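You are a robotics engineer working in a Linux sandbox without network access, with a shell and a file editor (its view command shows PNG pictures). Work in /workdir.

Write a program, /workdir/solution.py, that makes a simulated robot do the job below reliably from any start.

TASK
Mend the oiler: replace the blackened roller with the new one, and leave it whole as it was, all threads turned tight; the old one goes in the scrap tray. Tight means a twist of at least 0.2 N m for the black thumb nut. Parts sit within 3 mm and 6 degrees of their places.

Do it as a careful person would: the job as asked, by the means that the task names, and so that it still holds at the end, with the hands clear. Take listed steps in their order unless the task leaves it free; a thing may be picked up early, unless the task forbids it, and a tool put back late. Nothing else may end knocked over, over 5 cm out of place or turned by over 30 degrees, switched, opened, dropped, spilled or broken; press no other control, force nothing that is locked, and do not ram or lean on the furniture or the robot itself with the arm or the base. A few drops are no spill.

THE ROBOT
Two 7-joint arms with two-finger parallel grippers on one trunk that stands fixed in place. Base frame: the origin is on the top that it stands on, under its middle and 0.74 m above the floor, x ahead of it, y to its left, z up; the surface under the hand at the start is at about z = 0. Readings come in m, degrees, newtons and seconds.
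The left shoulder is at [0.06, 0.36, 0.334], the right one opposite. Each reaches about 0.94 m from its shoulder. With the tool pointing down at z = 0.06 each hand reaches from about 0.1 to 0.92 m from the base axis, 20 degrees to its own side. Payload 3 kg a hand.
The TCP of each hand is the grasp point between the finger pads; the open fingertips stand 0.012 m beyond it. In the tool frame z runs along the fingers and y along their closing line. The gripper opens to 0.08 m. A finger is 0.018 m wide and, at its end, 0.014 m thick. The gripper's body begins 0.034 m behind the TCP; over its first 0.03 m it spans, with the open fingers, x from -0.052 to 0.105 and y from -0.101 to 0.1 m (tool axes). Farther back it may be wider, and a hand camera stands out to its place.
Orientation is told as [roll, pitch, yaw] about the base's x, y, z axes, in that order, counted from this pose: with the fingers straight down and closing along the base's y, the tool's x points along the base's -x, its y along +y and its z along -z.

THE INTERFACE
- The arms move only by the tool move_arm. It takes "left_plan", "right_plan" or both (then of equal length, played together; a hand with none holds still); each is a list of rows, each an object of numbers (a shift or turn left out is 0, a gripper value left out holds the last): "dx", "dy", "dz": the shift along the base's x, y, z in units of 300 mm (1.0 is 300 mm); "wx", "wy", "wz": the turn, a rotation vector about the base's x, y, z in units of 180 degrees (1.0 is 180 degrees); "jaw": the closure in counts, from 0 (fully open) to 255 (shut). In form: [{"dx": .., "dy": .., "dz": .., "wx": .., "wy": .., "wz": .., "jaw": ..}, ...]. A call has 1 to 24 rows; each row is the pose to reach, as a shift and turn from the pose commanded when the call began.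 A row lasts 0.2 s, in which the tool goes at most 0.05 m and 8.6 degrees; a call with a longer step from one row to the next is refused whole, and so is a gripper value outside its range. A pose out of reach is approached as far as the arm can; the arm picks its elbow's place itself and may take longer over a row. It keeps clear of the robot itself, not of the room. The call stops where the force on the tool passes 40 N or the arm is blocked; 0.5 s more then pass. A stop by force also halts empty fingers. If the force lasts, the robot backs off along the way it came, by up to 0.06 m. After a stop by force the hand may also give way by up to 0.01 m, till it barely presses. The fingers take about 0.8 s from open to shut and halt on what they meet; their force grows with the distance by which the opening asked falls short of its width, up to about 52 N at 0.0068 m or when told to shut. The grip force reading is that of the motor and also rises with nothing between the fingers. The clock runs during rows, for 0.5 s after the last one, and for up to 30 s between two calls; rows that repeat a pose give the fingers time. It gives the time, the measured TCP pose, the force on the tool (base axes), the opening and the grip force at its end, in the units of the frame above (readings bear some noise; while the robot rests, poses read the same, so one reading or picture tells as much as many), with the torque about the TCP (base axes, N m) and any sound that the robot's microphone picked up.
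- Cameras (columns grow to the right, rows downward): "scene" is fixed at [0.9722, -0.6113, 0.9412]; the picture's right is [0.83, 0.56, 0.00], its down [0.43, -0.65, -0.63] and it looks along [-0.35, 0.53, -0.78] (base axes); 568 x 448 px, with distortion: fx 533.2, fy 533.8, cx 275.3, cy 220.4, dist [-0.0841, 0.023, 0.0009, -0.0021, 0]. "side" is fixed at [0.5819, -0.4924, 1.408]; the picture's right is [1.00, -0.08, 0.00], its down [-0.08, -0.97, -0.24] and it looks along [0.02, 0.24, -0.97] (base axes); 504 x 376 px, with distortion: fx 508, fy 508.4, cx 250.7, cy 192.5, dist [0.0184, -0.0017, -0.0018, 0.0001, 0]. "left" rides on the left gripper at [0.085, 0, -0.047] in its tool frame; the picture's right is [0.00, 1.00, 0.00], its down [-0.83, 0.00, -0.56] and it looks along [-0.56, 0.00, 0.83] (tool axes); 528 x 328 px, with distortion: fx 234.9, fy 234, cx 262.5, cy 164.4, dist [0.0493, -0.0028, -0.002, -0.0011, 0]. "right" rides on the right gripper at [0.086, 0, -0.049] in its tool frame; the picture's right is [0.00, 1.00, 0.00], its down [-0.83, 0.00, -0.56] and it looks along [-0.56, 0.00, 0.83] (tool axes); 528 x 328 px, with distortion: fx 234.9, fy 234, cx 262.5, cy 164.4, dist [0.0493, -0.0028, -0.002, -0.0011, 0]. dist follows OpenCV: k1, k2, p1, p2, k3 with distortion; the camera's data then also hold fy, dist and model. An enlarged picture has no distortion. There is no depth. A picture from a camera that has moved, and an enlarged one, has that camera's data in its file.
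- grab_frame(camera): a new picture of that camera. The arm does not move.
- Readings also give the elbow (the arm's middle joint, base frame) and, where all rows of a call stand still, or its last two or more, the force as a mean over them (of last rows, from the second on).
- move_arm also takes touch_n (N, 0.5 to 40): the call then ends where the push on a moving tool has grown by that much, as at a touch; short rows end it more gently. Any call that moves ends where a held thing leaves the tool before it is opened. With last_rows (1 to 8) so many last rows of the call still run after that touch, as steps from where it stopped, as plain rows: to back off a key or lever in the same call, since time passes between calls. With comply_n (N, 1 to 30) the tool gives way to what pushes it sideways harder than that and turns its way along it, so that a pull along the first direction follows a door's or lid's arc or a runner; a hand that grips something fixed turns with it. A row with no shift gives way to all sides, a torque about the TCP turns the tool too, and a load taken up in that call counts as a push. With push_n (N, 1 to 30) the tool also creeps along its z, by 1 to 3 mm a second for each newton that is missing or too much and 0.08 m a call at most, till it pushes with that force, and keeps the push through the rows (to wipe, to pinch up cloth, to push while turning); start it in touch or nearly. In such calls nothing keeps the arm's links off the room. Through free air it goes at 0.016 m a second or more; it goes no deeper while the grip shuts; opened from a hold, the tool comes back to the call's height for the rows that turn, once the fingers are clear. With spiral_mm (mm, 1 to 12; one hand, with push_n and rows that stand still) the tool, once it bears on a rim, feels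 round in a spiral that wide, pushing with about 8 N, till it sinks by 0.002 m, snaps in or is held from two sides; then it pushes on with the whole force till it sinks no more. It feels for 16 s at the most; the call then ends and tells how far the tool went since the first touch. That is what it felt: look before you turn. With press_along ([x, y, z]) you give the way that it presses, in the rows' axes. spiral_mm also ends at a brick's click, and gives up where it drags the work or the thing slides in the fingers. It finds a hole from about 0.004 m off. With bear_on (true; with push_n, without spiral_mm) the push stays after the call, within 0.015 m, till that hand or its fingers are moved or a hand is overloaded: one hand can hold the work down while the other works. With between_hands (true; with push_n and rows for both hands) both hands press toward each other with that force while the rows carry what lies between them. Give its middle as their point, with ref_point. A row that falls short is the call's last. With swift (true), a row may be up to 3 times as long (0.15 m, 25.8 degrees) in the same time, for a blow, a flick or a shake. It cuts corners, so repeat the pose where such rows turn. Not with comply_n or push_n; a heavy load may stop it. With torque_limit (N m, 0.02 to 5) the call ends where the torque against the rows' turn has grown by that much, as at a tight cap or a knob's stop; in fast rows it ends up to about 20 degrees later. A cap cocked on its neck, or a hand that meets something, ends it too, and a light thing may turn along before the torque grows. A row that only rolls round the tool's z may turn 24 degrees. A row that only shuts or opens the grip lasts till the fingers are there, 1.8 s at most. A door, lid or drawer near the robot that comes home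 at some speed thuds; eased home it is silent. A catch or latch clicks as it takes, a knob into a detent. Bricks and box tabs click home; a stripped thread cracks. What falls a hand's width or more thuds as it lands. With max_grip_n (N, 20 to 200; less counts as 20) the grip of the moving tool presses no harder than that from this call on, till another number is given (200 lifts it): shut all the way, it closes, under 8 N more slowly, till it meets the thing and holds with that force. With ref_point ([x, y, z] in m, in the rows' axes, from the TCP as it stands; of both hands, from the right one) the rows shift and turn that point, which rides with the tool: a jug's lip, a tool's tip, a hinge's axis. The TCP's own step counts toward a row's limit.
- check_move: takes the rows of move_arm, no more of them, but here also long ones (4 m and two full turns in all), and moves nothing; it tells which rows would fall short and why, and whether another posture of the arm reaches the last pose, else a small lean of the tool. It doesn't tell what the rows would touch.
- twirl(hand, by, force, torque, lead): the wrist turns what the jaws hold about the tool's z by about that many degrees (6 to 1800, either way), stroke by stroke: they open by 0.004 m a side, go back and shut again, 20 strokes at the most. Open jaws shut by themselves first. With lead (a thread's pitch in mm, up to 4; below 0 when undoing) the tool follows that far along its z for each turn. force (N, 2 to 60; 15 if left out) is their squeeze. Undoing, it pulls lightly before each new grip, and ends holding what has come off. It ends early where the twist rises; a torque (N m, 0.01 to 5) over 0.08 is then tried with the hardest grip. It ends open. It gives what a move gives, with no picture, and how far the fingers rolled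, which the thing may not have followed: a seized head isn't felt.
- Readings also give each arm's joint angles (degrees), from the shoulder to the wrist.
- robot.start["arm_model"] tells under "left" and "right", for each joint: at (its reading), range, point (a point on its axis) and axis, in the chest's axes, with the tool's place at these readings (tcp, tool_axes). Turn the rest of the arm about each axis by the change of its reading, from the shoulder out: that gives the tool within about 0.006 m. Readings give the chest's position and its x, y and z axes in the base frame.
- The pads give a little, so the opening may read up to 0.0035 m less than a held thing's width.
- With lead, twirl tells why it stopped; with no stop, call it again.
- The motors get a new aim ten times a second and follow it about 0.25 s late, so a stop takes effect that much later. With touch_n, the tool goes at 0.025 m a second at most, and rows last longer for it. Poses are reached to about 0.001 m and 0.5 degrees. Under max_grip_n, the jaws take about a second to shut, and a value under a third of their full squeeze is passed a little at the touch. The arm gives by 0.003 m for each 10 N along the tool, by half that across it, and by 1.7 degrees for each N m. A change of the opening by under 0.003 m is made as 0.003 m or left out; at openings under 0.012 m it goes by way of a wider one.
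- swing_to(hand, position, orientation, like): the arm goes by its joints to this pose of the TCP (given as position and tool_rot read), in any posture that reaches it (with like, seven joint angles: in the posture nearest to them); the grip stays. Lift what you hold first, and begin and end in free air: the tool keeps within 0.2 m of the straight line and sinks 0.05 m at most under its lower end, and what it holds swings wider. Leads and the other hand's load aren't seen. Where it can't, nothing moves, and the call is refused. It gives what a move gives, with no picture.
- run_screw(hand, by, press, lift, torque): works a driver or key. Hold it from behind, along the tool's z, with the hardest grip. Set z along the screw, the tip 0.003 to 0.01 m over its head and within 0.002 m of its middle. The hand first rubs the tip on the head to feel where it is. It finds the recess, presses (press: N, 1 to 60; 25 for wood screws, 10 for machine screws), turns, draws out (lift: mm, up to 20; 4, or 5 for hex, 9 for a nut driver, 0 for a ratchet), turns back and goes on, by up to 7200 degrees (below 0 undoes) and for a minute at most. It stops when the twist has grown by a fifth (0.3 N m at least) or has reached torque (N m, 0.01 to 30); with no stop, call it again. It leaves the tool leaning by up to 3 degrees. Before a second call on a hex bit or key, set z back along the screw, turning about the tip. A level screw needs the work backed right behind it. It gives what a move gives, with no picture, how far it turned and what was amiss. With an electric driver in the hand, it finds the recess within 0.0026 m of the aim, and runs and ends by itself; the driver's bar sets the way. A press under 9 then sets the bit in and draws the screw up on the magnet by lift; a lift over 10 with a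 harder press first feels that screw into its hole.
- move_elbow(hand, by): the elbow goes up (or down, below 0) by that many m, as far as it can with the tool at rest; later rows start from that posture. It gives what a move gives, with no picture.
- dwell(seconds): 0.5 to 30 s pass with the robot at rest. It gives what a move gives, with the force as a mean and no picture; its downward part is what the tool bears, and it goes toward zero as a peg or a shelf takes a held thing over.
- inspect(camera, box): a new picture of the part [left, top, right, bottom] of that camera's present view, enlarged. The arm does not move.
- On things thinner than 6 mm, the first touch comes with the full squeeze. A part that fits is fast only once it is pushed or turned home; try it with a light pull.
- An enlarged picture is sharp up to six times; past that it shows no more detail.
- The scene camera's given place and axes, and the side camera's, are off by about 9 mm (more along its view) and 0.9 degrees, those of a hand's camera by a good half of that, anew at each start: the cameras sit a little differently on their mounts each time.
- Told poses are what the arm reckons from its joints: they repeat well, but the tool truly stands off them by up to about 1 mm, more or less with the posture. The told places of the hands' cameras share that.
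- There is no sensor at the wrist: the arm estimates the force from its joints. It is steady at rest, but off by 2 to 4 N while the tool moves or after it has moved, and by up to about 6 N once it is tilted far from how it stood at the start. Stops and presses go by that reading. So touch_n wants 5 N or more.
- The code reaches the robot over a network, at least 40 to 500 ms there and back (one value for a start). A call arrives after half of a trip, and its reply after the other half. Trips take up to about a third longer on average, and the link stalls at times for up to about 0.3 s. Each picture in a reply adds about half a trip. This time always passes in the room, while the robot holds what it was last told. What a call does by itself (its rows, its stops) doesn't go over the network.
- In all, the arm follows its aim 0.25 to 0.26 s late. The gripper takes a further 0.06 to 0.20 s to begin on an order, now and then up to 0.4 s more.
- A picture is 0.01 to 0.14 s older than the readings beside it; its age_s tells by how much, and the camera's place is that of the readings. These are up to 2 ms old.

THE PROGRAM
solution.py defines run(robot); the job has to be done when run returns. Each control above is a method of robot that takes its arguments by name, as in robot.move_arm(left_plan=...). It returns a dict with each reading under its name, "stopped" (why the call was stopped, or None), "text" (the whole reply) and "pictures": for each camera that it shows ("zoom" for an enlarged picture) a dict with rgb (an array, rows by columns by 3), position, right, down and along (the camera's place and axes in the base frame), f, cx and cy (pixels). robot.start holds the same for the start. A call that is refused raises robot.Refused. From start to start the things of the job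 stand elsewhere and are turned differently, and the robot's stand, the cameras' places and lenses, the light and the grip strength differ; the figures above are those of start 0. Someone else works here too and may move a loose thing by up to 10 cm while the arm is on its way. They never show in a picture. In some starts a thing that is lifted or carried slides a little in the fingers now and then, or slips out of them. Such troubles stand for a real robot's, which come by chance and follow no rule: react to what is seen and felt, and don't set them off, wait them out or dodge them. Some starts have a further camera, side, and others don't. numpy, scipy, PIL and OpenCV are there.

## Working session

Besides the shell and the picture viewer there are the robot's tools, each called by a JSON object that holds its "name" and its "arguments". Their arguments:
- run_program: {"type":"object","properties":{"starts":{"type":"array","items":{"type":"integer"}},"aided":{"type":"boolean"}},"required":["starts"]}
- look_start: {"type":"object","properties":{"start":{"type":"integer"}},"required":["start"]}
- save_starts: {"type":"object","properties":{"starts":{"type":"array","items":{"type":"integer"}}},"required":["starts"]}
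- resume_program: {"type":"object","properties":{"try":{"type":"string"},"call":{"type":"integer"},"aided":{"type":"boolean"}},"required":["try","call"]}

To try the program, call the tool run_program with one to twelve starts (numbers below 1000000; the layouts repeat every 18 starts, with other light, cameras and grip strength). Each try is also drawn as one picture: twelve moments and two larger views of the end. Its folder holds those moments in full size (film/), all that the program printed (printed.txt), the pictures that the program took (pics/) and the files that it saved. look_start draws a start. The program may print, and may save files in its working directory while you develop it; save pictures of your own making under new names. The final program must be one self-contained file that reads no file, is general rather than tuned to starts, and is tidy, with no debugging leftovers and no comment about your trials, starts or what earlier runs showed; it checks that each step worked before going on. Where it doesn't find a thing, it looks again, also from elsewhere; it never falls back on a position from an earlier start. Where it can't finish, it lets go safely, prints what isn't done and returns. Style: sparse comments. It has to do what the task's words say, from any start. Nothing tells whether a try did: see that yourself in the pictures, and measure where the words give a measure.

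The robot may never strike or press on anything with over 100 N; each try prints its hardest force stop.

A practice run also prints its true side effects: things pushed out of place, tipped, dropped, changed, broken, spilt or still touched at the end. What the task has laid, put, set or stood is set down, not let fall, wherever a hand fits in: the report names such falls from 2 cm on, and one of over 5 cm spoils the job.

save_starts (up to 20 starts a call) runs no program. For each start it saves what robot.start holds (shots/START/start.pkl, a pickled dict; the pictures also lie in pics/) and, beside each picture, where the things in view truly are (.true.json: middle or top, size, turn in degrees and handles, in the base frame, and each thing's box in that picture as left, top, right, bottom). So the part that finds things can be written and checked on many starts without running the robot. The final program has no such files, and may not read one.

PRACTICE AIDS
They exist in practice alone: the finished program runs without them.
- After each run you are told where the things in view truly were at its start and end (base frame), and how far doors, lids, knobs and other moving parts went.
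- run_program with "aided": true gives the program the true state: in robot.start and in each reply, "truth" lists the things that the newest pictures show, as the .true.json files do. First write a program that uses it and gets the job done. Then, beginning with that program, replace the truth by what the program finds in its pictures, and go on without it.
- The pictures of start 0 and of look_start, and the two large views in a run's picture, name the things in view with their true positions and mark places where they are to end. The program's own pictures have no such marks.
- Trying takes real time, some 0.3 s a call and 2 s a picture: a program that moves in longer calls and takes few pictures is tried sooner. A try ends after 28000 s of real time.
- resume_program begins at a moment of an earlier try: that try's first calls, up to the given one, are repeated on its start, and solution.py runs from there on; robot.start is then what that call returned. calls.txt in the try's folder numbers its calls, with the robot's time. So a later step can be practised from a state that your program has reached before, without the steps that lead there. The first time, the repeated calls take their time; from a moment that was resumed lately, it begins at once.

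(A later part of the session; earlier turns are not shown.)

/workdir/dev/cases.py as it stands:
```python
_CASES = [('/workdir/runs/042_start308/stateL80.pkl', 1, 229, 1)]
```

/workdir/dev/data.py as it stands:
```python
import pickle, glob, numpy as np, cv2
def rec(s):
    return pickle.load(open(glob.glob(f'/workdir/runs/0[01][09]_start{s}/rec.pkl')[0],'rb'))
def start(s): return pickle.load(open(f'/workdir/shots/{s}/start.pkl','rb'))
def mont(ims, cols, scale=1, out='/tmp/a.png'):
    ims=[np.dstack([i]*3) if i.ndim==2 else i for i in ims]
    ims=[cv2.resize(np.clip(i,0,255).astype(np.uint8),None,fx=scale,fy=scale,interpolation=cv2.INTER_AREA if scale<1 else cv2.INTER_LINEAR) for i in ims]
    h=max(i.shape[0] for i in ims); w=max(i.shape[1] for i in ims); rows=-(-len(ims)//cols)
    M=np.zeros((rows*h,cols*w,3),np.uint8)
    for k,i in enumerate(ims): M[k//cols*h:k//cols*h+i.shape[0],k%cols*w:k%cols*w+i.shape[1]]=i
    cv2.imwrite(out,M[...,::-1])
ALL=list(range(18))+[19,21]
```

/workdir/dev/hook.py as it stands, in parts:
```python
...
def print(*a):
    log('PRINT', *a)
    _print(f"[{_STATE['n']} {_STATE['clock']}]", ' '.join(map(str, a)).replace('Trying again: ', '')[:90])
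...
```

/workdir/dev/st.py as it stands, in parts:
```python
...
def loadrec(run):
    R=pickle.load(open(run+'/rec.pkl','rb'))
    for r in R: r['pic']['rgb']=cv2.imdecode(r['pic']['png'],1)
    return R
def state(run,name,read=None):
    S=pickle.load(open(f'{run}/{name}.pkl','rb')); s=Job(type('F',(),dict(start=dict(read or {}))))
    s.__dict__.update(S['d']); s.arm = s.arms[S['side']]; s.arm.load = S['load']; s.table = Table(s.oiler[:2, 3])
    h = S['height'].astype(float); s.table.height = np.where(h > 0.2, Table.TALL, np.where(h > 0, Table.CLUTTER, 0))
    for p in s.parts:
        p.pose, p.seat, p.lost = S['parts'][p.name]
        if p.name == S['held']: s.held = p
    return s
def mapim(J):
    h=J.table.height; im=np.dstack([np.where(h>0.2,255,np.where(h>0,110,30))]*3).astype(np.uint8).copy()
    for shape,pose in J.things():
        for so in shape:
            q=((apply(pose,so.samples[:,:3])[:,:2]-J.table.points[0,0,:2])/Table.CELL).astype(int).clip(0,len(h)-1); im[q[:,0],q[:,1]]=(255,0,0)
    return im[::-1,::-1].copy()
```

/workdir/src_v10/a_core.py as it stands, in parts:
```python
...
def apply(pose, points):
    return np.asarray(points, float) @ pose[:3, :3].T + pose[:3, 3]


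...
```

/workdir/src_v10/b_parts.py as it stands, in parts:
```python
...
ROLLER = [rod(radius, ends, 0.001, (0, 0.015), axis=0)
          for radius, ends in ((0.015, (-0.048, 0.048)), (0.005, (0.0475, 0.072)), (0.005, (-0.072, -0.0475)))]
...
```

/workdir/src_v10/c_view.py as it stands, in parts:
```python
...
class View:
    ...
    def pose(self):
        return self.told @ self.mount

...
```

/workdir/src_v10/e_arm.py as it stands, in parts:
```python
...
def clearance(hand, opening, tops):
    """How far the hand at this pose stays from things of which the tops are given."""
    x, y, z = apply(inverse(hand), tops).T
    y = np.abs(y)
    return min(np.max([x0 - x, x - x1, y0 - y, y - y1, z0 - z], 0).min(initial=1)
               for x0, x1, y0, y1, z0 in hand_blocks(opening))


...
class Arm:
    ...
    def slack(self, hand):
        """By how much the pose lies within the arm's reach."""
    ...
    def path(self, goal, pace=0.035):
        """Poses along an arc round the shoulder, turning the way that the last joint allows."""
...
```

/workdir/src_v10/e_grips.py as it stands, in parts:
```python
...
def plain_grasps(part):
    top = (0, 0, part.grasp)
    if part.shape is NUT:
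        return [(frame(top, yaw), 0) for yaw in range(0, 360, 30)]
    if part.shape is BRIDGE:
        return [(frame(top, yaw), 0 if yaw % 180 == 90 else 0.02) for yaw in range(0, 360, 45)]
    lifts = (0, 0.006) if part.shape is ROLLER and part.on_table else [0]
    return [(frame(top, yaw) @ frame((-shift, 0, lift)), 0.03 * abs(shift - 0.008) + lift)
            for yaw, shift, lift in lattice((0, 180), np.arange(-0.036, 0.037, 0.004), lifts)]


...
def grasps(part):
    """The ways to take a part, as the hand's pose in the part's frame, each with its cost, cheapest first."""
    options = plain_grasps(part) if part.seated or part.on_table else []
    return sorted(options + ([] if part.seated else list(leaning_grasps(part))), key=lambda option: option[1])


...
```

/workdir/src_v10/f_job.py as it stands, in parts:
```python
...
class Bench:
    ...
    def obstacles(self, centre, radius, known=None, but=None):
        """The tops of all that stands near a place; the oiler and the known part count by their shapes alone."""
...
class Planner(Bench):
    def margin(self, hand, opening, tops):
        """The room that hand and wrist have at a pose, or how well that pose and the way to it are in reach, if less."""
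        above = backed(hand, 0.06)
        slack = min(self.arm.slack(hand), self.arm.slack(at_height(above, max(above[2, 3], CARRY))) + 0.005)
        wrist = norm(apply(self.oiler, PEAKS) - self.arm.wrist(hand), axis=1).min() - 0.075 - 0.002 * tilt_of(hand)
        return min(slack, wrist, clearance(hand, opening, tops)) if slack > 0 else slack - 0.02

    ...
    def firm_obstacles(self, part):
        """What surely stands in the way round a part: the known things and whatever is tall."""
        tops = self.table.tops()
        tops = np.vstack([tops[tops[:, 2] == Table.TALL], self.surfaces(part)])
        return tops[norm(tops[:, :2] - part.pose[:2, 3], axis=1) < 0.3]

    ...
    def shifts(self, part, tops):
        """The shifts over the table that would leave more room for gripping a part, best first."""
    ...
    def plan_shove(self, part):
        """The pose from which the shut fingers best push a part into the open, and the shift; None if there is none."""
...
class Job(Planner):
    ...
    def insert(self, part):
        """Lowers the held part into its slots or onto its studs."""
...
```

```bash
cd /workdir && grep -nE "GRASP|SHOVE|PRINT|DROPPED|IDENT|descend>lower|take>shove \[" runs/051_start340/log.txt | cut -c1-150 | sed -n 4,90p; cat dev/st.py
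```

```text
83:   GRASP first thumb nut [0.3, -0.5, -3.5, 180.0, 25.0, -25.7] hand [437.7, -233.7, 17.6, 1.5, -27.4, 85.2]
84:   SHOVE first thumb nut ([473.6, -234.4, 19.8, 0.0, -3.6, 82.1], [-0.05, -0.0, 0.0])
90:66 166.3 take_off>pick>take>shove>descend>lower [0.4743, -0.2343, 0.0205] [0.3, -3.5, 82.1] F [1.6, 1.4, 2.4] Tz -0.01 op 0.0 38.0 J [1, 24, 12, 14
91:67 171.0 take_off>pick>take>shove [0.4243, -0.2343, 0.0202] [0.3, -3.5, 82.1] F [1.4, 0.8, 0.6] Tz -0.19 op 0.0 38.9 J [4, 21, 11, 156, -11, 3, -58
94:PRINT Trying again: the first thumb nut first had to be pushed into the open
108:   IDENT first thumb nut 0.78 [398.7, -232.7, 14.0, 177.4, -1.7, 179.7] tilt 177 err [-0.5, 0.6, -0.0] -7.3 true [0.398, -0.233, 0.007] 180
109:   GRASP first thumb nut [-0.4, -0.5, -2.7, -180.0, 25.0, -123.2] hand [398.4, -232.3, 16.7, 0.0, -28.1, 122.9]
116:88 220.8 take_off>pick>take>descend>lower [0.3981, -0.2321, 0.0165] [-0.2, -28.1, 123.0] F [1.7, -0.7, 0.1] Tz -0.08 op 0.036 0.0 J [53, 26, -36, 
119:PRINT Trying again: the part slipped out of the fingers
132:   IDENT first thumb nut 0.83 [413.2, -220.3, -0.2, -3.8, 1.2, 170.0] tilt 4 err [-0.9, -0.4, -0.2] -74.0 true [0.412, -0.221, 0.007] 0
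165:   GRASP bridge [0.0, 0.0, 32.0, 0.0, 0.0, 90.0] hand [500.0, -144.0, 124.0, 0.0, 0.0, 90.1]
169:134 338.6 take_off>pick>take>descend>lower [0.4995, -0.1439, 0.1251] [-0.1, -0.2, 89.9] F [1.9, 2.1, 1.7] Tz -0.02 op 0.0395 0.0 J [-30, 20, 53, 1
172:DROPPED bridge row 3
176:PRINT Trying again: the part slipped out of the fingers
189:   IDENT bridge 0.71 [569.5, -217.7, 29.4, -97.2, 0.3, 7.0] tilt 97 err [-0.1, -0.6, 0.9] 0.0 true [0.567, -0.196, 0.026] 97
198:   IDENT bridge 0.72 [569.5, -217.7, 29.0, -96.7, 0.2, 6.9] tilt 97 err [-0.1, -0.4, 1.0] -0.1 true [0.567, -0.196, 0.026] 97
199:   GRASP bridge [-0.0, 0.0, 30.0, 180.0, 75.0, 89.8] hand [565.9, -188.1, 25.5, 0.0, 8.3, -83.0]
200:   SHOVE bridge ([381.3, -196.6, 17.7, 0.0, 31.9, -76.4], [0.05, 0.0, 0.0])
206:164 442.3 take_off>pick>take>shove>descend>lower [0.3816, -0.196, 0.0177] [-0.3, 31.8, -76.6] F [-0.3, 0.4, 1.7] Tz -0.1 op 0.0 38.5 J [-13, 23, 3
207:165 447.0 take_off>pick>take>shove [0.4316, -0.1966, 0.0182] [-0.3, 31.7, -76.5] F [-0.6, 1.4, 0.5] Tz -0.12 op 0.0 38.2 J [-11, 26, 28, 146, 62, 
210:PRINT Trying again: the bridge first had to be pushed into the open
224:   IDENT bridge 0.71 [574.6, -216.4, 28.9, -96.2, 0.2, 9.2] tilt 96 err [0.1, -0.6, 1.1] 0.2 true [0.571, -0.195, 0.026] 96
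225:   GRASP bridge [0.0, 0.0, 30.0, 180.0, 75.0, 89.8] hand [569.8, -187.0, 25.7, -0.0, 8.8, -80.8]
226:   SHOVE bridge ([390.5, -200.4, 20.5, 0.0, -27.3, 96.9], [0.05, 0.0, 0.0])
230:183 505.0 take_off>pick>take>shove>descend>lower [0.3908, -0.2001, 0.0206] [0.1, -27.1, 96.7] F [1.2, 0.1, 0.8] Tz 0.05 op 0.0 38.8 J [-5, 22, 28,
231:184 509.6 take_off>pick>take>shove [0.4404, -0.2001, 0.0215] [0.1, -27.1, 96.8] F [-0.8, 1.3, 0.6] Tz -0.12 op 0.0 38.9 J [-4, 24, 24, 146, 69, 19
234:PRINT Trying again: the bridge first had to be pushed into the open
247:   IDENT bridge 0.68 [613.2, -210.0, 30.0, -98.1, -0.2, 12.5] tilt 98 err [0.5, -0.9, 1.0] 0.5 true [0.608, -0.189, 0.026] 98
248:   GRASP bridge [0.0, 0.0, 30.0, -180.0, 75.0, 90.2] hand [606.8, -181.0, 25.7, 0.0, 6.9, -77.5]
249:   SHOVE bridge ([444.6, -215.3, 21.1, 0.0, -23.6, 82.4], [0.073, 0.016, 0.0])
255:203 574.1 take_off>pick>take>shove>descend>lower [0.4445, -0.2157, 0.021] [-0.1, -23.9, 82.5] F [1.0, 0.5, 1.6] Tz 0.08 op 0.0 38.3 J [31, 22, -9,
256:204 578.8 take_off>pick>take>shove [0.5172, -0.1995, 0.0203] [-0.1, -23.9, 82.5] F [1.6, 0.9, 1.1] Tz -0.19 op 0.0 38.3 J [30, 28, -10, 134, 79, 2
259:PRINT Trying again: the bridge first had to be pushed into the open
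273:   IDENT bridge 0.73 [620.1, -201.6, 29.0, -112.5, 0.1, 10.8] tilt 112 err [0.4, -0.7, 1.1] -0.2 true [0.616, -0.182, 0.02] 112
274:   GRASP bridge [-0.0, -0.0, 30.0, 180.0, 75.0, 89.9] hand [614.9, -174.3, 17.5, -0.0, -7.5, -79.2]
275:   SHOVE bridge ([513.9, -210.0, 17.9, 0.0, -22.3, 76.1], [0.049, 0.009, 0.0])
280:223 644.7 take_off>pick>take>shove>descend>lower [0.5138, -0.2105, 0.0182] [-0.2, -22.0, 76.2] F [0.3, 0.9, 1.5] Tz 0.02 op 0.0 38.3 J [17, 28, 3,
281:224 649.1 take_off>pick>take>shove [0.5545, -0.2045, 0.0187] [-0.4, -22.4, 76.6] F [-0.1, -2.7, 1.2] Tz -0.09 op 0.0 39.0 J [18, 31, 1, 130, 70, 1
284:PRINT Trying again: the bridge first had to be pushed into the open
297:   IDENT bridge 0.73 [642.9, -194.7, 28.5, -112.5, 0.1, 9.4] tilt 113 err [-0.4, -0.2, 1.4] 0.4 true [0.64, -0.175, 0.02] 112
298:   GRASP bridge [0.0, 0.0, 30.0, -180.0, 75.0, 89.8] hand [638.4, -167.3, 17.0, 0.0, -7.5, -80.6]
299:   SHOVE bridge ([460.9, -192.2, 19.1, -0.0, 27.0, -81.1], [0.049, 0.008, 0.0])
306:244 712.0 take_off>pick>take>shove>descend>lower [0.4614, -0.1923, 0.0195] [-0.1, 27.0, -81.3] F [0.6, 1.7, 0.0] Tz 0.05 op 0.0 38.0 J [51, 28, -3
307:245 715.6 take_off>pick>take>shove [0.4931, -0.1874, 0.0207] [0.4, 27.0, -81.1] F [0.2, -0.1, 3.9] Tz -0.1 op 0.0 38.0 J [51, 31, -31, 135, 80, 42
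310:PRINT Trying again: the bridge first had to be pushed into the open
324:   IDENT bridge 0.72 [662.0, -191.1, 28.9, -112.3, 0.2, 6.5] tilt 112 err [-0.3, -0.6, 0.9] 0.5 true [0.66, -0.171, 0.02] 112
325:   GRASP bridge [-0.0, 0.0, 30.0, 180.0, 85.0, 89.8] hand [658.8, -163.6, 17.5, 0.0, -17.3, -83.5]
326:   SHOVE bridge None
334:266 774.5 take_off>pick>take>descend>lower [0.6558, -0.1433, 0.084] [-0.2, -17.3, -83.5] F [2.9, 0.1, 2.0] Tz -0.24 op 0.04 0.1 J [42, 39, -21, 10
335:267 775.7 take_off>pick>take>descend>lower [0.6562, -0.1437, 0.0826] [-0.4, -17.2, -83.3] F [2.2, 1.2, 0.5] Tz -0.43 op 0.04 0.0 J [42, 39, -20, 1
337:PRINT Trying again: the fingers did not get all the way down
350:   IDENT bridge 0.71 [662.1, -191.0, 28.9, -112.4, 0.1, 6.4] tilt 112 err [-0.2, -0.6, 1.1] 0.4 true [0.66, -0.171, 0.02] 112
351:   GRASP bridge [0.0, 0.0, 30.0, -180.0, -75.0, -90.2] hand [659.0, -163.4, 17.5, -0.0, 7.4, 96.5]
352:   SHOVE bridge None
357:284 822.7 take_off>pick>take>descend>lower [0.6589, -0.1587, 0.0563] [0.6, 7.3, 96.2] F [3.3, 2.2, 0.6] Tz -0.27 op 0.04 0.0 J [17, 39, 3, 106, -1
358:285 823.8 take_off>pick>take>descend>lower [0.6599, -0.1585, 0.0559] [0.3, 7.3, 96.1] F [3.3, 1.6, 1.4] Tz -0.24 op 0.04 0.1 J [17, 39, 3, 106, -1
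360:PRINT Trying again: the fingers did not get all the way down
373:   IDENT bridge 0.71 [662.0, -191.0, 28.8, -112.3, 0.1, 6.4] tilt 112 err [-0.2, -0.5, 1.0] 0.4 true [0.66, -0.171, 0.02] 112
374:   GRASP bridge [0.0, -0.0, 30.0, -180.0, 85.0, 89.9] hand [658.9, -163.5, 17.4, 0.0, -17.3, -83.6]
375:   SHOVE bridge ([556.2, -191.1, 18.2, 0.0, -30.9, 86.0], [0.05, 0.006, 0.0])
381:303 883.7 take_off>pick>take>shove>descend>lower [0.5565, -0.1931, 0.0188] [-0.3, -31.6, 86.2] F [1.6, -2.0, 3.3] Tz 0.0 op 0.0 38.3 J [-9, 34, 25
382:304 885.6 take_off>pick>take>shove [0.5662, -0.1932, 0.0184] [-0.7, -32.1, 86.7] F [1.3, -0.2, 1.2] Tz 0.05 op 0.0 38.6 J [-10, 35, 24, 128, 58, 2
385:PRINT Trying again: the bridge first had to be pushed into the open
398:   IDENT bridge 0.71 [662.0, -191.0, 28.9, -112.5, 0.0, 6.4] tilt 112 err [-0.3, -0.5, 1.0] 0.4 true [0.66, -0.171, 0.02] 112
399:   GRASP bridge [-0.0, 0.0, 30.0, -180.0, 85.0, 90.0] hand [658.9, -163.5, 17.4, 0.0, -17.5, -83.6]
400:   SHOVE bridge None
406:323 941.0 take_off>pick>take>descend>lower [0.6573, -0.1439, 0.0822] [-0.2, -17.0, -83.2] F [3.1, -0.3, 4.1] Tz -0.05 op 0.04 0.1 J [44, 40, -22, 
407:324 942.2 take_off>pick>take>descend>lower [0.6571, -0.1434, 0.0821] [-0.4, -17.1, -83.1] F [3.3, -0.3, 1.2] Tz -0.18 op 0.04 0.0 J [43, 40, -22, 
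409:PRINT Trying again: the fingers did not get all the way down
422:   IDENT bridge 0.7 [662.0, -191.0, 28.9, -112.2, 0.1, 6.4] tilt 112 err [-0.3, -0.7, 1.0] 0.4 true [0.66, -0.171, 0.02] 112
423:   GRASP bridge [0.0, 0.0, 30.0, 180.0, -75.0, -90.1] hand [658.9, -163.4, 17.6, 0.0, 7.2, 96.5]
424:   SHOVE bridge None
428:340 986.9 take_off>pick>take>descend>lower [0.6595, -0.1592, 0.0557] [0.5, 7.3, 96.4] F [3.5, 0.4, -0.2] Tz -0.33 op 0.04 0.1 J [19, 39, 0, 106, -
429:341 988.3 take_off>pick>take>descend>lower [0.6598, -0.159, 0.0539] [1.1, 7.0, 96.4] F [5.7, 1.4, 1.9] Tz -0.24 op 0.04 0.0 J [19, 39, 1, 105, -11
431:PRINT Trying again: the fingers did not get all the way down
444:   IDENT bridge 0.71 [662.1, -191.0, 28.9, -112.3, 0.1, 6.4] tilt 112 err [-0.2, -0.6, 1.0] 0.4 true [0.66, -0.171, 0.02] 112
445:   GRASP bridge [-0.0, 0.0, 30.0, -180.0, 85.0, 89.8] hand [658.9, -163.4, 17.5, 0.0, -17.3, -83.5]
446:   SHOVE bridge None
453:360 1036.8 take_off>pick>take>descend>lower [0.6576, -0.1447, 0.0799] [-0.7, -17.0, -83.1] F [3.6, 0.4, 1.5] Tz -0.2 op 0.04 0.1 J [45, 41, -24, 1
454:361 1038.1 take_off>pick>take>descend>lower [0.6589, -0.1465, 0.0756] [-1.1, -17.0, -82.7] F [4.8, -0.7, 1.3] Tz -0.24 op 0.04 0.1 J [44, 41, -24,
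455:362 1039.2 take_off>pick>take>descend>lower [0.6587, -0.1465, 0.0762] [-0.9, -16.9, -82.9] F [5.4, -0.3, 1.1] Tz -0.09 op 0.04 0.1 J [44, 41, -24,
457:PRINT Trying again: the fingers did not get all the way down
470:   IDENT bridge 0.71 [662.0, -191.1, 29.1, -112.3, 0.1, 6.4] tilt 112 err [-0.3, -0.8, 0.9] 0.4 true [0.66, -0.171, 0.02] 112
471:   GRASP bridge [0.0, -0.0, 30.0, -180.0, -75.0, -90.1] hand [658.9, -163.5, 17.7, 0.0, 7.3, 96.4]
472:   SHOVE bridge None
477:379 1078.3 take_off>pick>take>descend>lower [0.659, -0.1592, 0.0556] [0.7, 7.2, 96.5] F [4.1, 1.1, 3.0] Tz -0.22 op 0.04 0.0 J [21, 39, -1, 106, -
478:380 1079.5 take_off>pick>take>descend>lower [0.6595, -0.1591, 0.0552] [0.6, 7.1, 96.4] F [6.3, 1.2, 1.8] Tz -0.21 op 0.04 0.0 J [20, 39, -1, 106, 
import sys,time; sys.path.insert(0,'/workdir/dev')
from vis import *
def loadrec(run):
    R=pickle.load(open(run+'/rec.pkl','rb'))
    for r in R: r['pic']['rgb']=cv2.imdecode(r['pic']['png'],1)
    return R
def state(run,name,read=None):
    S=pickle.load(open(f'{run}/{name}.pkl','rb')); s=Job(type('F',(),dict(start=dict(read or {}))))
    s.__dict__.update(S['d']); s.arm = s.arms[S['side']]; s.arm.load = S['load']; s.table = Table(s.oiler[:2, 3])
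    h = S['height'].astype(float); s.table.height = np.where(h > 0.2, Table.TALL, np.where(h > 0, Table.CLUTTER, 0))
    for p in s.parts:
        p.pose, p.seat, p.lost = S['parts'][p.name]
        if p.name == S['held']: s.held = p
    return s
def mapim(J):
    h=J.table.height; im=np.dstack([np.where(h>0.2,255,np.where(h>0,110,30))]*3).astype(np.uint8).copy()
    for shape,pose in J.things():
        for so in shape:
            q=((apply(pose,so.samples[:,:3])[:,:2]-J.table.points[0,0,:2])/Table.CELL).astype(int).clip(0,len(h)-1); im[q[:,0],q[:,1]]=(255,0,0)
    return im[::-1,::-1].copy()
```

```bash
cd /workdir && cat dev/vis.py | head -30; cat > /tmp/t345.py <<'E'
import sys; sys.path.insert(0,'/workdir/dev')
from st import *
run=sys.argv[1]; R=loadrec(run); r=[x for x in R if x['n']<=int(sys.argv[2])][-1]
J=state(run,'stateL'+sys.argv[2],r['read']); J.snags=[]
part={'bridge':J.bridge,'wick':J.wick}[sys.argv[3]]; part.lost=False
f=lambda P: np.r_[P[:3,3]*1000, Rotation.from_matrix(P[:3,:3]).as_euler('xyz',degrees=True)].round(1).tolist()
print(f(J.oiler), f(part.pose))
tops=J.obstacles(part.pose[:2,3],0.17,part); firm=J.firm_obstacles(part)
for g,c in grasps(part)[::2]:
    h=part.pose@g; print(f(h), round(c,4), 'margin',round(J.margin(h,part.opening,tops),4),'slack',round(J.arm.slack(h),3),'firm',round(clearance(h,part.opening,firm),4))
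anything=J.obstacles(apply(part.pose,(0,0,part.middle)),0.3,part,part)
print([s.round(3).tolist() for s in J.shifts(part,anything)])
print(J.plan_shove(part))
im=mapim(J); cv2.imwrite('/tmp/a.png',cv2.resize(im,None,fx=2,fy=2,interpolation=0))
E
python3 /tmp/t345.py runs/051_start345 169 bridge
```

```text
import sys; sys.path.insert(0,'/workdir/dev')
from data import *
import glob as _g
for _f in sorted(_g.glob('/workdir/src/[a-z]_*.py')): exec(compile(open(_f).read(),_f,'exec'))
def hand_of(read,h):
    P=frame(read[h+'_position']); P[:3,:3]=Rotation.from_euler('xyz',read[h+'_tool_rot'],degrees=True).as_matrix(); return P
def mkview(r,mount=np.eye(4),wood=None):
    v=View(r['pic'],mount,wood); h=r['hand']; v.hand=hand_of(r['read'],h); return v.without(fingers(r['read'][h+'_opening']),v.hand)
def draw(v,items,S=2,crop=None):
    im=cv2.resize(v.rgb*(0.6+0.4*v.usable[...,None]),None,fx=S,fy=S,interpolation=cv2.INTER_CUBIC).clip(0,255).astype(np.uint8); allp=[]
    for shape,pose in items:
        p,_=contour(shape,apply(inverse(pose),v.pose[:3,3]),1); q=((v.project(apply(pose,p))+0.5)*S-0.5).round().astype(int); allp.append(q)
        for u,w in q:
            if 0<=u<im.shape[1] and 0<=w<im.shape[0]: im[w,u]=(0,255,0); im[w,max(u-1,0)]=(0,255,0)
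    if crop:
        c=np.vstack(allp); c=(c.min(0).clip(0)+np.minimum(c.max(0),im.shape[1::-1]))//2; x=int(np.clip(c[0]-crop[0]//2,0,max(0,im.shape[1]-crop[0]))); y=int(np.clip(c[1]-crop[1]//2,0,max(0,im.shape[0]-crop[1])))
        im=im[y:y+crop[1],x:x+crop[0]]
    return im
def true_of(R,name):
    return next(t for r in R for t in r['truth'] if t['name']==name and 'centre' in t)
def fmt(P): return np.r_[P[:3,3]*1000,Rotation.from_matrix(P[:3,:3]).as_euler('xyz',degrees=True)].round(2).tolist()
[598.5, 145.8, 0.0, 0.0, 0.0, -0.0] [779.6, 196.1, 40.9, -136.0, 0.2, 50.3]
[763.5, 209.3, 19.3, -0.0, 46.0, 140.5] 0.008 margin -0.0324 slack -0.012 firm -0.01
[763.5, 209.3, 19.3, -0.0, 34.0, -39.5] 0.023 margin -0.0857 slack -0.044 firm 0.0248
[763.5, 209.3, 19.3, 0.0, 31.0, 140.5] 0.023 margin -0.0324 slack -0.012 firm -0.01
[763.5, 209.3, 19.3, 0.0, 41.0, 140.5] 0.023 margin -0.0324 slack -0.012 firm -0.01
[763.5, 209.3, 28.0, 0.0, -34.0, 140.5] 0.0247 margin -0.0857 slack -0.043 firm 0.0224
[]
None
```

View /tmp/a.png

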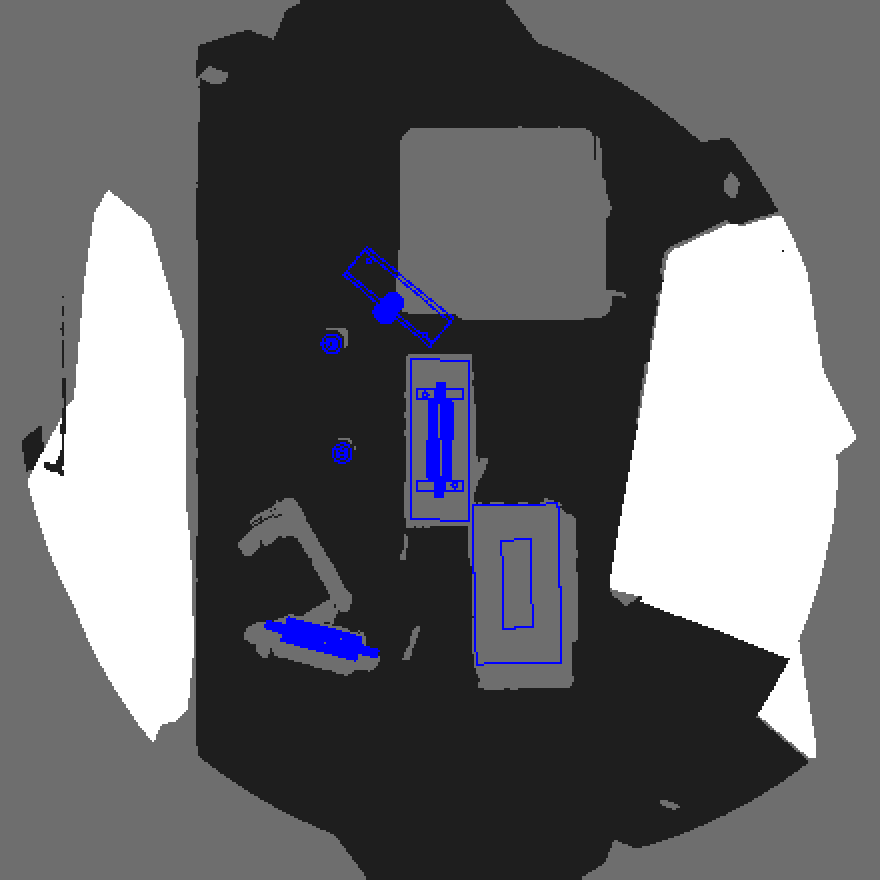

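```bash
cd /workdir && python3 - <<'E'
import re
p='src/e_grips.py'; s=open(p).read()
s=s.replace("    lifts = (0, 0.006) if part.shape is ROLLER and part.on_table else [0]\n","    lifts = (0, 0.006 if part.shape is ROLLER else 0.009) if part.on_table else [0]     # clear of the base plate\n")
open(p,'w').write(s)
E
grep -n "LOCATE" runs/051_start100/log.txt | sed -n 10,14p; grep -n "^STEP" runs/051_start100/log.txt; grep -E "^(423|445) " runs/051_start100/log.txt | cut -c1-100; cat build.sh; python3 /tmp/t345.py runs/051_start100 445 wick | tail -32 | cut -c1-200
```

```text
367:LOCATE blackened roller call 295
395:LOCATE blackened roller call 318
504:LOCATE wick bar call 401
534:LOCATE wick bar call 423
563:LOCATE wick bar call 445
40:STEP 0 first thumb nut take_off call 22
113:STEP 1 second thumb nut take_off call 86
267:STEP 2 bridge take_off call 216
284:STEP 3 wick bar take_off call 230
336:STEP 4 yellow roller take_off call 271
351:STEP 5 blackened roller throw_out call 283
429:STEP 6 new roller put_in call 346
459:STEP 7 yellow roller put_in call 369
485:STEP 8 wick bar put_in call 388
423 1104.0 recover>rise>go [0.5867, -0.0718, 0.1644] [0.0, -0.5, 17.0] F [0.6, -1.4, -1.1] Tz -0.37 
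445 1180.7 recover>rise>go [0.6071, -0.1039, 0.1649] [0.1, 22.8, 56.9] F [1.4, -0.9, -1.3] Tz -0.29 
#!/bin/bash
cd /workdir; cat src/[a-z]_*.py > solution.py; for f in "$@"; do cat dev/$f.py >> solution.py; done; python -m py_compile solution.py && wc -l solution.py
[589.1, -80.5, 17.1, 0.0, -25.0, 4.3] 0.0103 margin -0.0622 slack 0.022 firm -0.0309
[589.1, -80.5, 17.1, 0.0, -25.0, -175.7] 0.0103 margin -0.011 slack 0.039 firm -0.005
[529.3, -85.0, 17.6, -0.0, 40.0, 4.3] 0.0103 margin -0.0321 slack 0.079 firm -0.0209
[569.2, -82.0, 17.6, -0.0, 40.0, 4.3] 0.0103 margin -0.0116 slack 0.068 firm -0.0046
[549.2, -83.5, 21.1, 0.0, -30.0, 4.3] 0.0104 margin -0.0607 slack 0.011 firm -0.0221
[519.3, -85.7, 17.4, -0.0, 30.0, 4.3] 0.0106 margin -0.0304 slack 0.078 firm -0.0304
[579.2, -81.3, 17.4, -0.0, 30.0, 4.3] 0.0106 margin -0.0041 slack 0.081 firm -0.0041
[519.3, -85.7, 17.6, 0.0, 45.0, -175.7] 0.0106 margin -0.0322 slack -0.012 firm -0.031
[519.3, -85.7, 17.6, 0.0, 35.0, 4.3] 0.0106 margin -0.029 slack 0.078 firm -0.029
[579.2, -81.3, 17.6, 0.0, 35.0, 4.3] 0.0106 margin -0.0036 slack 0.077 firm -0.0036
[519.3, -85.7, 17.6, -0.0, 40.0, 4.3] 0.0106 margin -0.0357 slack 0.078 firm -0.0262
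[579.2, -81.3, 17.6, -0.0, 40.0, 4.3] 0.0106 margin -0.0053 slack 0.059 firm -0.0034
[539.3, -84.2, 21.1, 0.0, -30.0, 4.3] 0.0107 margin -0.0539 slack 0.01 firm -0.0212
[559.2, -82.8, 21.1, 0.0, -30.0, 4.3] 0.0107 margin -0.0669 slack 0.012 firm -0.0218
[509.3, -86.5, 17.4, -0.0, 30.0, 4.3] 0.0109 margin -0.031 slack 0.078 firm -0.031
[589.1, -80.5, 17.4, -0.0, 30.0, 4.3] 0.0109 margin -0.0043 slack 0.081 firm -0.0043
[509.3, -86.5, 17.6, 0.0, 45.0, 4.3] 0.0109 margin -0.0497 slack 0.078 firm -0.0286
[589.1, -80.5, 17.6, 0.0, 45.0, 4.3] 0.0109 margin -0.0101 slack 0.031 firm -0.006
[509.3, -86.5, 17.6, 0.0, 35.0, -175.7] 0.0109 margin -0.0418 slack 0.0 firm -0.0307
[589.1, -80.5, 17.6, 0.0, 35.0, -175.7] 0.0109 margin -0.1023 slack 0.007 firm -0.0304
[509.3, -86.5, 17.6, 0.0, 40.0, -175.7] 0.0109 margin -0.0265 slack -0.007 firm -0.031
[589.1, -80.5, 17.6, 0.0, 40.0, -175.7] 0.0109 margin -0.118 slack 0.0 firm -0.0294
[529.3, -85.0, 21.1, 0.0, -30.0, -175.7] 0.011 margin -0.0259 slack 0.041 firm -0.0259
[569.2, -82.0, 21.1, 0.0, -30.0, -175.7] 0.011 margin -0.0119 slack 0.039 firm -0.0066
[519.3, -85.7, 21.1, 0.0, -30.0, -175.7] 0.0113 margin -0.031 slack 0.042 firm -0.031
[579.2, -81.3, 21.1, 0.0, -30.0, -175.7] 0.0113 margin -0.0112 slack 0.039 firm -0.0055
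[589.1, -80.5, 21.1, 0.0, -30.0, -175.7] 0.0116 margin -0.0114 slack 0.039 firm -0.0047
[[0.035, 0.035, 0.0], [-0.071, 0.071, 0.0], [0.0, 0.075, 0.0], [0.0, 0.05, 0.0], [-0.006, 0.075, 0.0], [-0.004, 0.05, 0.0]]
(array([[ 0.50149528, -0.8392828 ,  0.21001635,  0.59424468],
       [ 0.77414041,  0.54369512,  0.32419476, -0.1228661 ],
       [-0.38627595,  0.        ,  0.92238327,  0.02001686],
       [ 0.        ,  0.        ,  0.        ,  1.        ]]), array([-0.07055648,  0.07086454,  0.        ]))
```

```bash
cd /workdir && echo "_CASES = [('/workdir/runs/051_start100/stateL423.pkl', 8, 1104, 9)]" > dev/cases.py && ./build.sh hook rs cases
```

```text
1649 solution.py
```

{"name": "resume_program", "arguments": {"try": "051_start100", "call": 423, "aided": true}}

```text
start 100: the program ran to its end; ended at 1966 s after 248 calls; force stops 0; side effects: wj oiler wick was dropped, not set down; wj oiler old was dropped, not set down; picture: runs/052_start100/film.png
truly, at the start (base frame, m): new roller middle [0.608, -0.248, 0.015], turned -175.0 degrees; yellow upper roller middle [0.5, -0.145, 0.06], turned 0.0 degrees; oiler bridge middle [0.5, -0.145, 0.115], turned 0.0 degrees; black thumb nut middle [0.443, -0.163, 0.107], turned 0.0 degrees; black thumb nut middle [0.557, -0.127, 0.107], turned 0.0 degrees; blackened roller middle [0.5, -0.145, 0.03], turned 0.0 degrees; scrap tray top [0.765, -0.03, 0.004], turned 0.0 degrees; oiler leaflet middle [0.422, 0.22, 0.133], turned 14.0 degrees; scrap tray middle [0.765, -0.03, 0.015], turned 0.0 degrees; wooden roller rest middle [0.74, -0.16, 0.016], turned 0.0 degrees
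truly, at the end (base frame, m): new roller middle [0.499, -0.145, 0.03], turned -180.0 degrees; yellow upper roller middle [0.499, -0.145, 0.06], turned 0.0 degrees; oiler bridge middle [0.5, -0.145, 0.115], turned 0.0 degrees; black thumb nut middle [0.515, 0.02, 0.007], turned 144.0 degrees; black thumb nut middle [0.464, -0.295, 0.007], turned 179.0 degrees; blackened roller middle [0.756, -0.029, 0.019], turned 0.0 degrees; scrap tray top [0.765, -0.03, 0.004], turned 0.0 degrees; wooden roller rest middle [0.74, -0.16, 0.016], turned 0.0 degrees; grey parts tray middle [0.235, -0.075, 0.008], turned 0.0 degrees; scrap tray middle [0.765, -0.03, 0.015], turned 0.0 degrees; oiler leaflet middle [0.422, 0.22, 0.133], turned 14.0 degrees
[19 1185.8] the fingers did not get all the way down
[40 1275.3] the fingers did not get all the way down
[63 1371.7] the fingers did not get all the way down
[85 1456.9] the fingers did not get all the way down
[106 1539.2] the fingers did not get all the way down
[127 1608.8] the fingers did not get all the way down
[149 1682.6] the fingers did not get all the way down
[172 1759.7] the fingers did not get all the way down
[194 1835.5] the fingers did not get all the way down
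end 248 1966.0
```

```bash
cd /workdir && grep -nE "GRASP|SHOVE|PRINT|STEP|descend>lower|take>grip|HOLD" runs/052_start100/log.txt | cut -c1-150 | head -80
```

```text
1:STEP 8 wick bar put_in call 0
13:   GRASP wick bar [36.0, -0.0, 14.0, 0.0, 0.0, 180.0] hand [584.8, -81.0, 14.0, 0.0, 0.0, -175.8]
17:   GRASP wick bar [40.0, 0.0, 14.8, 0.0, -5.0, 180.0] hand [588.5, -80.5, 14.8, 0.0, -5.0, -175.9]
18:   SHOVE wick bar ([598.7, -118.6, 20.3, 0.0, 26.5, 50.2], [-0.071, 0.071, 0.0])
24:17 1182.6 put_in>pick>take>shove>descend>lower [0.5997, -0.1178, 0.0244] [0.3, 26.8, 50.3] F [0.4, 0.0, -0.6] Tz -0.04 op 0.0 32.0 J [52, 52, -29, 
25:18 1184.4 put_in>pick>take>shove>descend>lower [0.5997, -0.1177, 0.0244] [0.3, 26.8, 50.3] F [0.6, 0.3, -1.1] Tz -0.01 op 0.0 31.7 J [52, 52, -29, 
27:PRINT Trying again: the fingers did not get all the way down
41:   GRASP wick bar [36.0, -0.0, 14.0, 0.0, 0.0, 180.0] hand [584.9, -81.0, 14.0, 0.0, 0.0, -175.8]
45:   GRASP wick bar [36.0, -0.0, 14.0, 0.0, 0.0, 180.0] hand [584.7, -81.2, 14.0, 0.0, 0.0, -175.7]
46:   SHOVE wick bar ([548.5, -110.4, 20.7, -0.0, 21.4, 90.2], [-0.004, 0.05, 0.0])
51:37 1271.1 put_in>pick>take>shove>descend>lower [0.5485, -0.1048, 0.0346] [-0.2, 21.3, 90.1] F [-0.1, -0.8, -1.6] Tz 0.02 op 0.0 32.1 J [71, 44, -39
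52:38 1272.5 put_in>pick>take>shove>descend>lower [0.5483, -0.1048, 0.0319] [-0.2, 21.3, 90.1] F [-1.5, 0.8, -3.7] Tz 0.08 op 0.0 32.4 J [70, 44, -38,
53:39 1273.9 put_in>pick>take>shove>descend>lower [0.5482, -0.1048, 0.0317] [-0.3, 21.2, 90.2] F [-0.5, -0.5, -2.2] Tz 0.02 op 0.0 32.0 J [70, 44, -38
55:PRINT Trying again: the fingers did not get all the way down
70:   GRASP wick bar [36.0, -0.0, 14.0, 0.0, 0.0, 180.0] hand [585.0, -81.0, 14.0, 0.0, 0.0, -175.8]
75:   GRASP wick bar [40.0, 0.0, 14.8, 0.0, -5.0, 180.0] hand [588.6, -80.6, 14.8, 0.0, -5.0, -175.8]
76:   SHOVE wick bar None
83:61 1368.8 put_in>pick>take>descend>lower [0.5882, -0.0806, 0.0223] [0.1, -5.2, -175.9] F [-1.2, -0.7, 0.3] Tz -0.03 op 0.036 0.2 J [24, 39, 4, 111,
84:62 1370.3 put_in>pick>take>descend>lower [0.5883, -0.0806, 0.0223] [0.1, -5.2, -175.9] F [-0.9, -0.3, 0.0] Tz 0.03 op 0.036 0.2 J [24, 39, 4, 111, 
86:PRINT Trying again: the fingers did not get all the way down
100:   GRASP wick bar [40.0, 0.0, 14.8, 0.0, 5.0, 0.0] hand [588.6, -80.7, 14.8, 0.0, 5.0, 4.3]
104:   GRASP wick bar [40.0, 0.0, 14.8, 0.0, 5.0, 0.0] hand [588.1, -80.5, 14.8, 0.0, 5.0, 4.1]
105:   SHOVE wick bar None
113:83 1453.9 put_in>pick>take>descend>lower [0.5894, -0.0807, 0.0221] [-0.4, 4.8, 4.1] F [0.4, -0.6, 0.7] Tz -0.15 op 0.036 0.1 J [33, 39, -5, 111, 8
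114:84 1455.5 put_in>pick>take>descend>lower [0.5895, -0.0807, 0.0221] [-0.4, 4.8, 4.1] F [0.2, -0.9, 0.6] Tz -0.18 op 0.036 0.1 J [33, 39, -5, 111, 8
116:PRINT Trying again: the fingers did not get all the way down
130:   GRASP wick bar [36.0, -0.0, 14.0, 0.0, 0.0, 180.0] hand [584.8, -80.9, 14.0, 0.0, 0.0, -175.8]
134:   GRASP wick bar [36.0, -0.0, 14.0, 0.0, 0.0, 180.0] hand [584.9, -81.0, 14.0, 0.0, 0.0, -175.6]
135:   SHOVE wick bar None
142:104 1536.0 put_in>pick>take>descend>lower [0.5855, -0.0805, 0.0217] [0.3, 0.1, -175.9] F [-0.3, -1.1, 1.1] Tz -0.05 op 0.036 0.1 J [22, 38, 5, 115
143:105 1537.5 put_in>pick>take>descend>lower [0.5854, -0.0805, 0.0218] [0.2, 0.2, -175.9] F [0.0, -1.3, 0.0] Tz 0.03 op 0.036 0.1 J [22, 38, 5, 115, 
145:PRINT Trying again: the fingers did not get all the way down
159:   GRASP wick bar [40.0, 0.0, 14.8, 0.0, 5.0, -0.0] hand [588.6, -80.6, 14.8, 0.0, 5.0, 4.2]
163:   GRASP wick bar [40.0, -0.0, 14.8, -0.0, 5.0, 0.0] hand [588.1, -80.4, 14.8, 0.0, 5.0, 4.3]
164:   SHOVE wick bar None
171:125 1605.8 put_in>pick>take>descend>lower [0.5892, -0.0807, 0.0224] [0.0, 4.9, 4.0] F [-1.3, -1.8, 0.2] Tz -0.11 op 0.036 0.2 J [30, 39, -2, 111, 
172:126 1607.3 put_in>pick>take>descend>lower [0.5893, -0.0808, 0.0224] [0.0, 4.8, 4.0] F [-1.6, -1.9, 0.2] Tz -0.15 op 0.036 0.9 J [30, 39, -2, 111, 
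174:PRINT Trying again: the fingers did not get all the way down
188:   GRASP wick bar [40.0, 0.0, 14.8, 0.0, -5.0, 180.0] hand [588.6, -80.5, 14.8, 0.0, -5.0, -175.8]
192:   GRASP wick bar [36.0, -0.0, 14.0, 0.0, 0.0, 180.0] hand [585.0, -80.6, 14.0, 0.0, 0.0, -175.8]
193:   SHOVE wick bar None
201:147 1679.5 put_in>pick>take>descend>lower [0.5849, -0.0809, 0.0217] [0.0, -0.1, -175.9] F [-1.9, -0.8, -0.7] Tz -0.18 op 0.036 0.1 J [21, 38, 7, 1
202:148 1681.0 put_in>pick>take>descend>lower [0.585, -0.0809, 0.0217] [0.0, -0.1, -175.9] F [-1.9, -0.7, -0.8] Tz -0.09 op 0.036 0.2 J [21, 38, 7, 11
204:PRINT Trying again: the fingers did not get all the way down
218:   GRASP wick bar [30.0, 0.0, 17.6, -0.0, 35.0, 0.0] hand [578.6, -81.3, 17.6, 0.0, 35.0, 4.2]
222:   GRASP wick bar [40.0, -0.0, 14.8, -0.0, 5.0, -0.0] hand [588.6, -80.3, 14.8, -0.0, 5.0, 4.1]
223:   SHOVE wick bar None
232:170 1756.7 put_in>pick>take>descend>lower [0.5885, -0.0814, 0.0223] [0.0, 5.1, 4.1] F [0.6, 1.6, 0.2] Tz 0.0 op 0.036 0.1 J [29, 39, -2, 111, 5, 3
233:171 1758.2 put_in>pick>take>descend>lower [0.5886, -0.0814, 0.0223] [0.0, 5.1, 4.1] F [1.2, 1.5, 0.2] Tz 0.07 op 0.036 0.1 J [29, 39, -2, 111, 5, 
235:PRINT Trying again: the fingers did not get all the way down
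249:   GRASP wick bar [10.0, -0.0, 17.4, 0.0, 30.0, -0.0] hand [558.9, -82.9, 17.4, 0.0, 30.0, 4.2]
254:   GRASP wick bar [10.0, 0.0, 17.4, -0.0, 30.0, -0.0] hand [559.0, -82.4, 17.4, 0.0, 30.0, 4.2]
255:   SHOVE wick bar None
262:192 1832.3 put_in>pick>take>descend>lower [0.5636, -0.0813, 0.0255] [-0.1, 30.1, 4.2] F [1.9, -1.0, -0.1] Tz -0.24 op 0.036 0.0 J [32, 47, -7, 94,
263:193 1833.8 put_in>pick>take>descend>lower [0.5636, -0.0817, 0.0242] [-0.1, 30.1, 4.2] F [1.4, -0.3, 0.5] Tz -0.18 op 0.036 0.0 J [32, 47, -7, 94, 
265:PRINT Trying again: the fingers did not get all the way down
279:   GRASP wick bar [36.0, -0.0, 23.0, 0.0, 0.0, 180.0] hand [584.6, -80.9, 23.0, 0.0, 0.0, -175.7]
283:   GRASP wick bar [36.0, -0.0, 23.0, 0.0, 0.0, 180.0] hand [585.0, -80.9, 23.0, 0.0, 0.0, -175.6]
284:   SHOVE wick bar None
293:215 1911.2 put_in>pick>take>descend>lower [0.5856, -0.0811, 0.0236] [-0.2, 0.0, -175.6] F [-0.3, -1.2, -1.1] Tz 0.0 op 0.036 0.0 J [24, 38, 3, 115
294:216 1912.7 put_in>pick>take>grip [0.5855, -0.0811, 0.0235] [-0.2, 0.0, -175.6] F [-0.2, -1.1, -1.2] Tz 0.0 op 0.0229 41.0 J [24, 38, 3, 115, -4, 2
299:   HOLD wick bar [0.6, -0.1, -0.4, -0.0, 0.8, 0.0] err [-0.1, 0.0, -0.8] -0.2 true [0.5, -0.145, 0.108] 0
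307:STEP 9 bridge put_in call 226
308:   GRASP bridge [0.0, 0.0, 32.0, 0.0, 0.0, 90.0] hand [590.2, -324.3, 32.0, 0.0, 0.0, 89.9]
312:   GRASP bridge [0.0, 0.0, 32.0, 0.0, 0.0, 90.0] hand [590.6, -323.9, 32.0, 0.0, 0.0, 89.8]
319:234 1943.2 put_in>pick>take>descend>lower [0.5904, -0.3236, 0.0321] [0.0, -0.3, 89.7] F [0.1, -1.3, -0.3] Tz 0.12 op 0.04 0.1 J [14, 30, -9, 129, 
320:235 1944.5 put_in>pick>take>grip [0.5904, -0.3236, 0.0322] [-0.1, -0.2, 89.7] F [-0.4, -1.8, 0.6] Tz 0.06 op 0.0278 41.4 J [14, 30, -9, 129, 13, 2
325:   HOLD bridge [-0.4, -0.5, 0.4, 0.1, 0.0, 0.2] err [1.0, 0.1, 0.1] 0.0 true [0.5, -0.146, 0.149] 0
```

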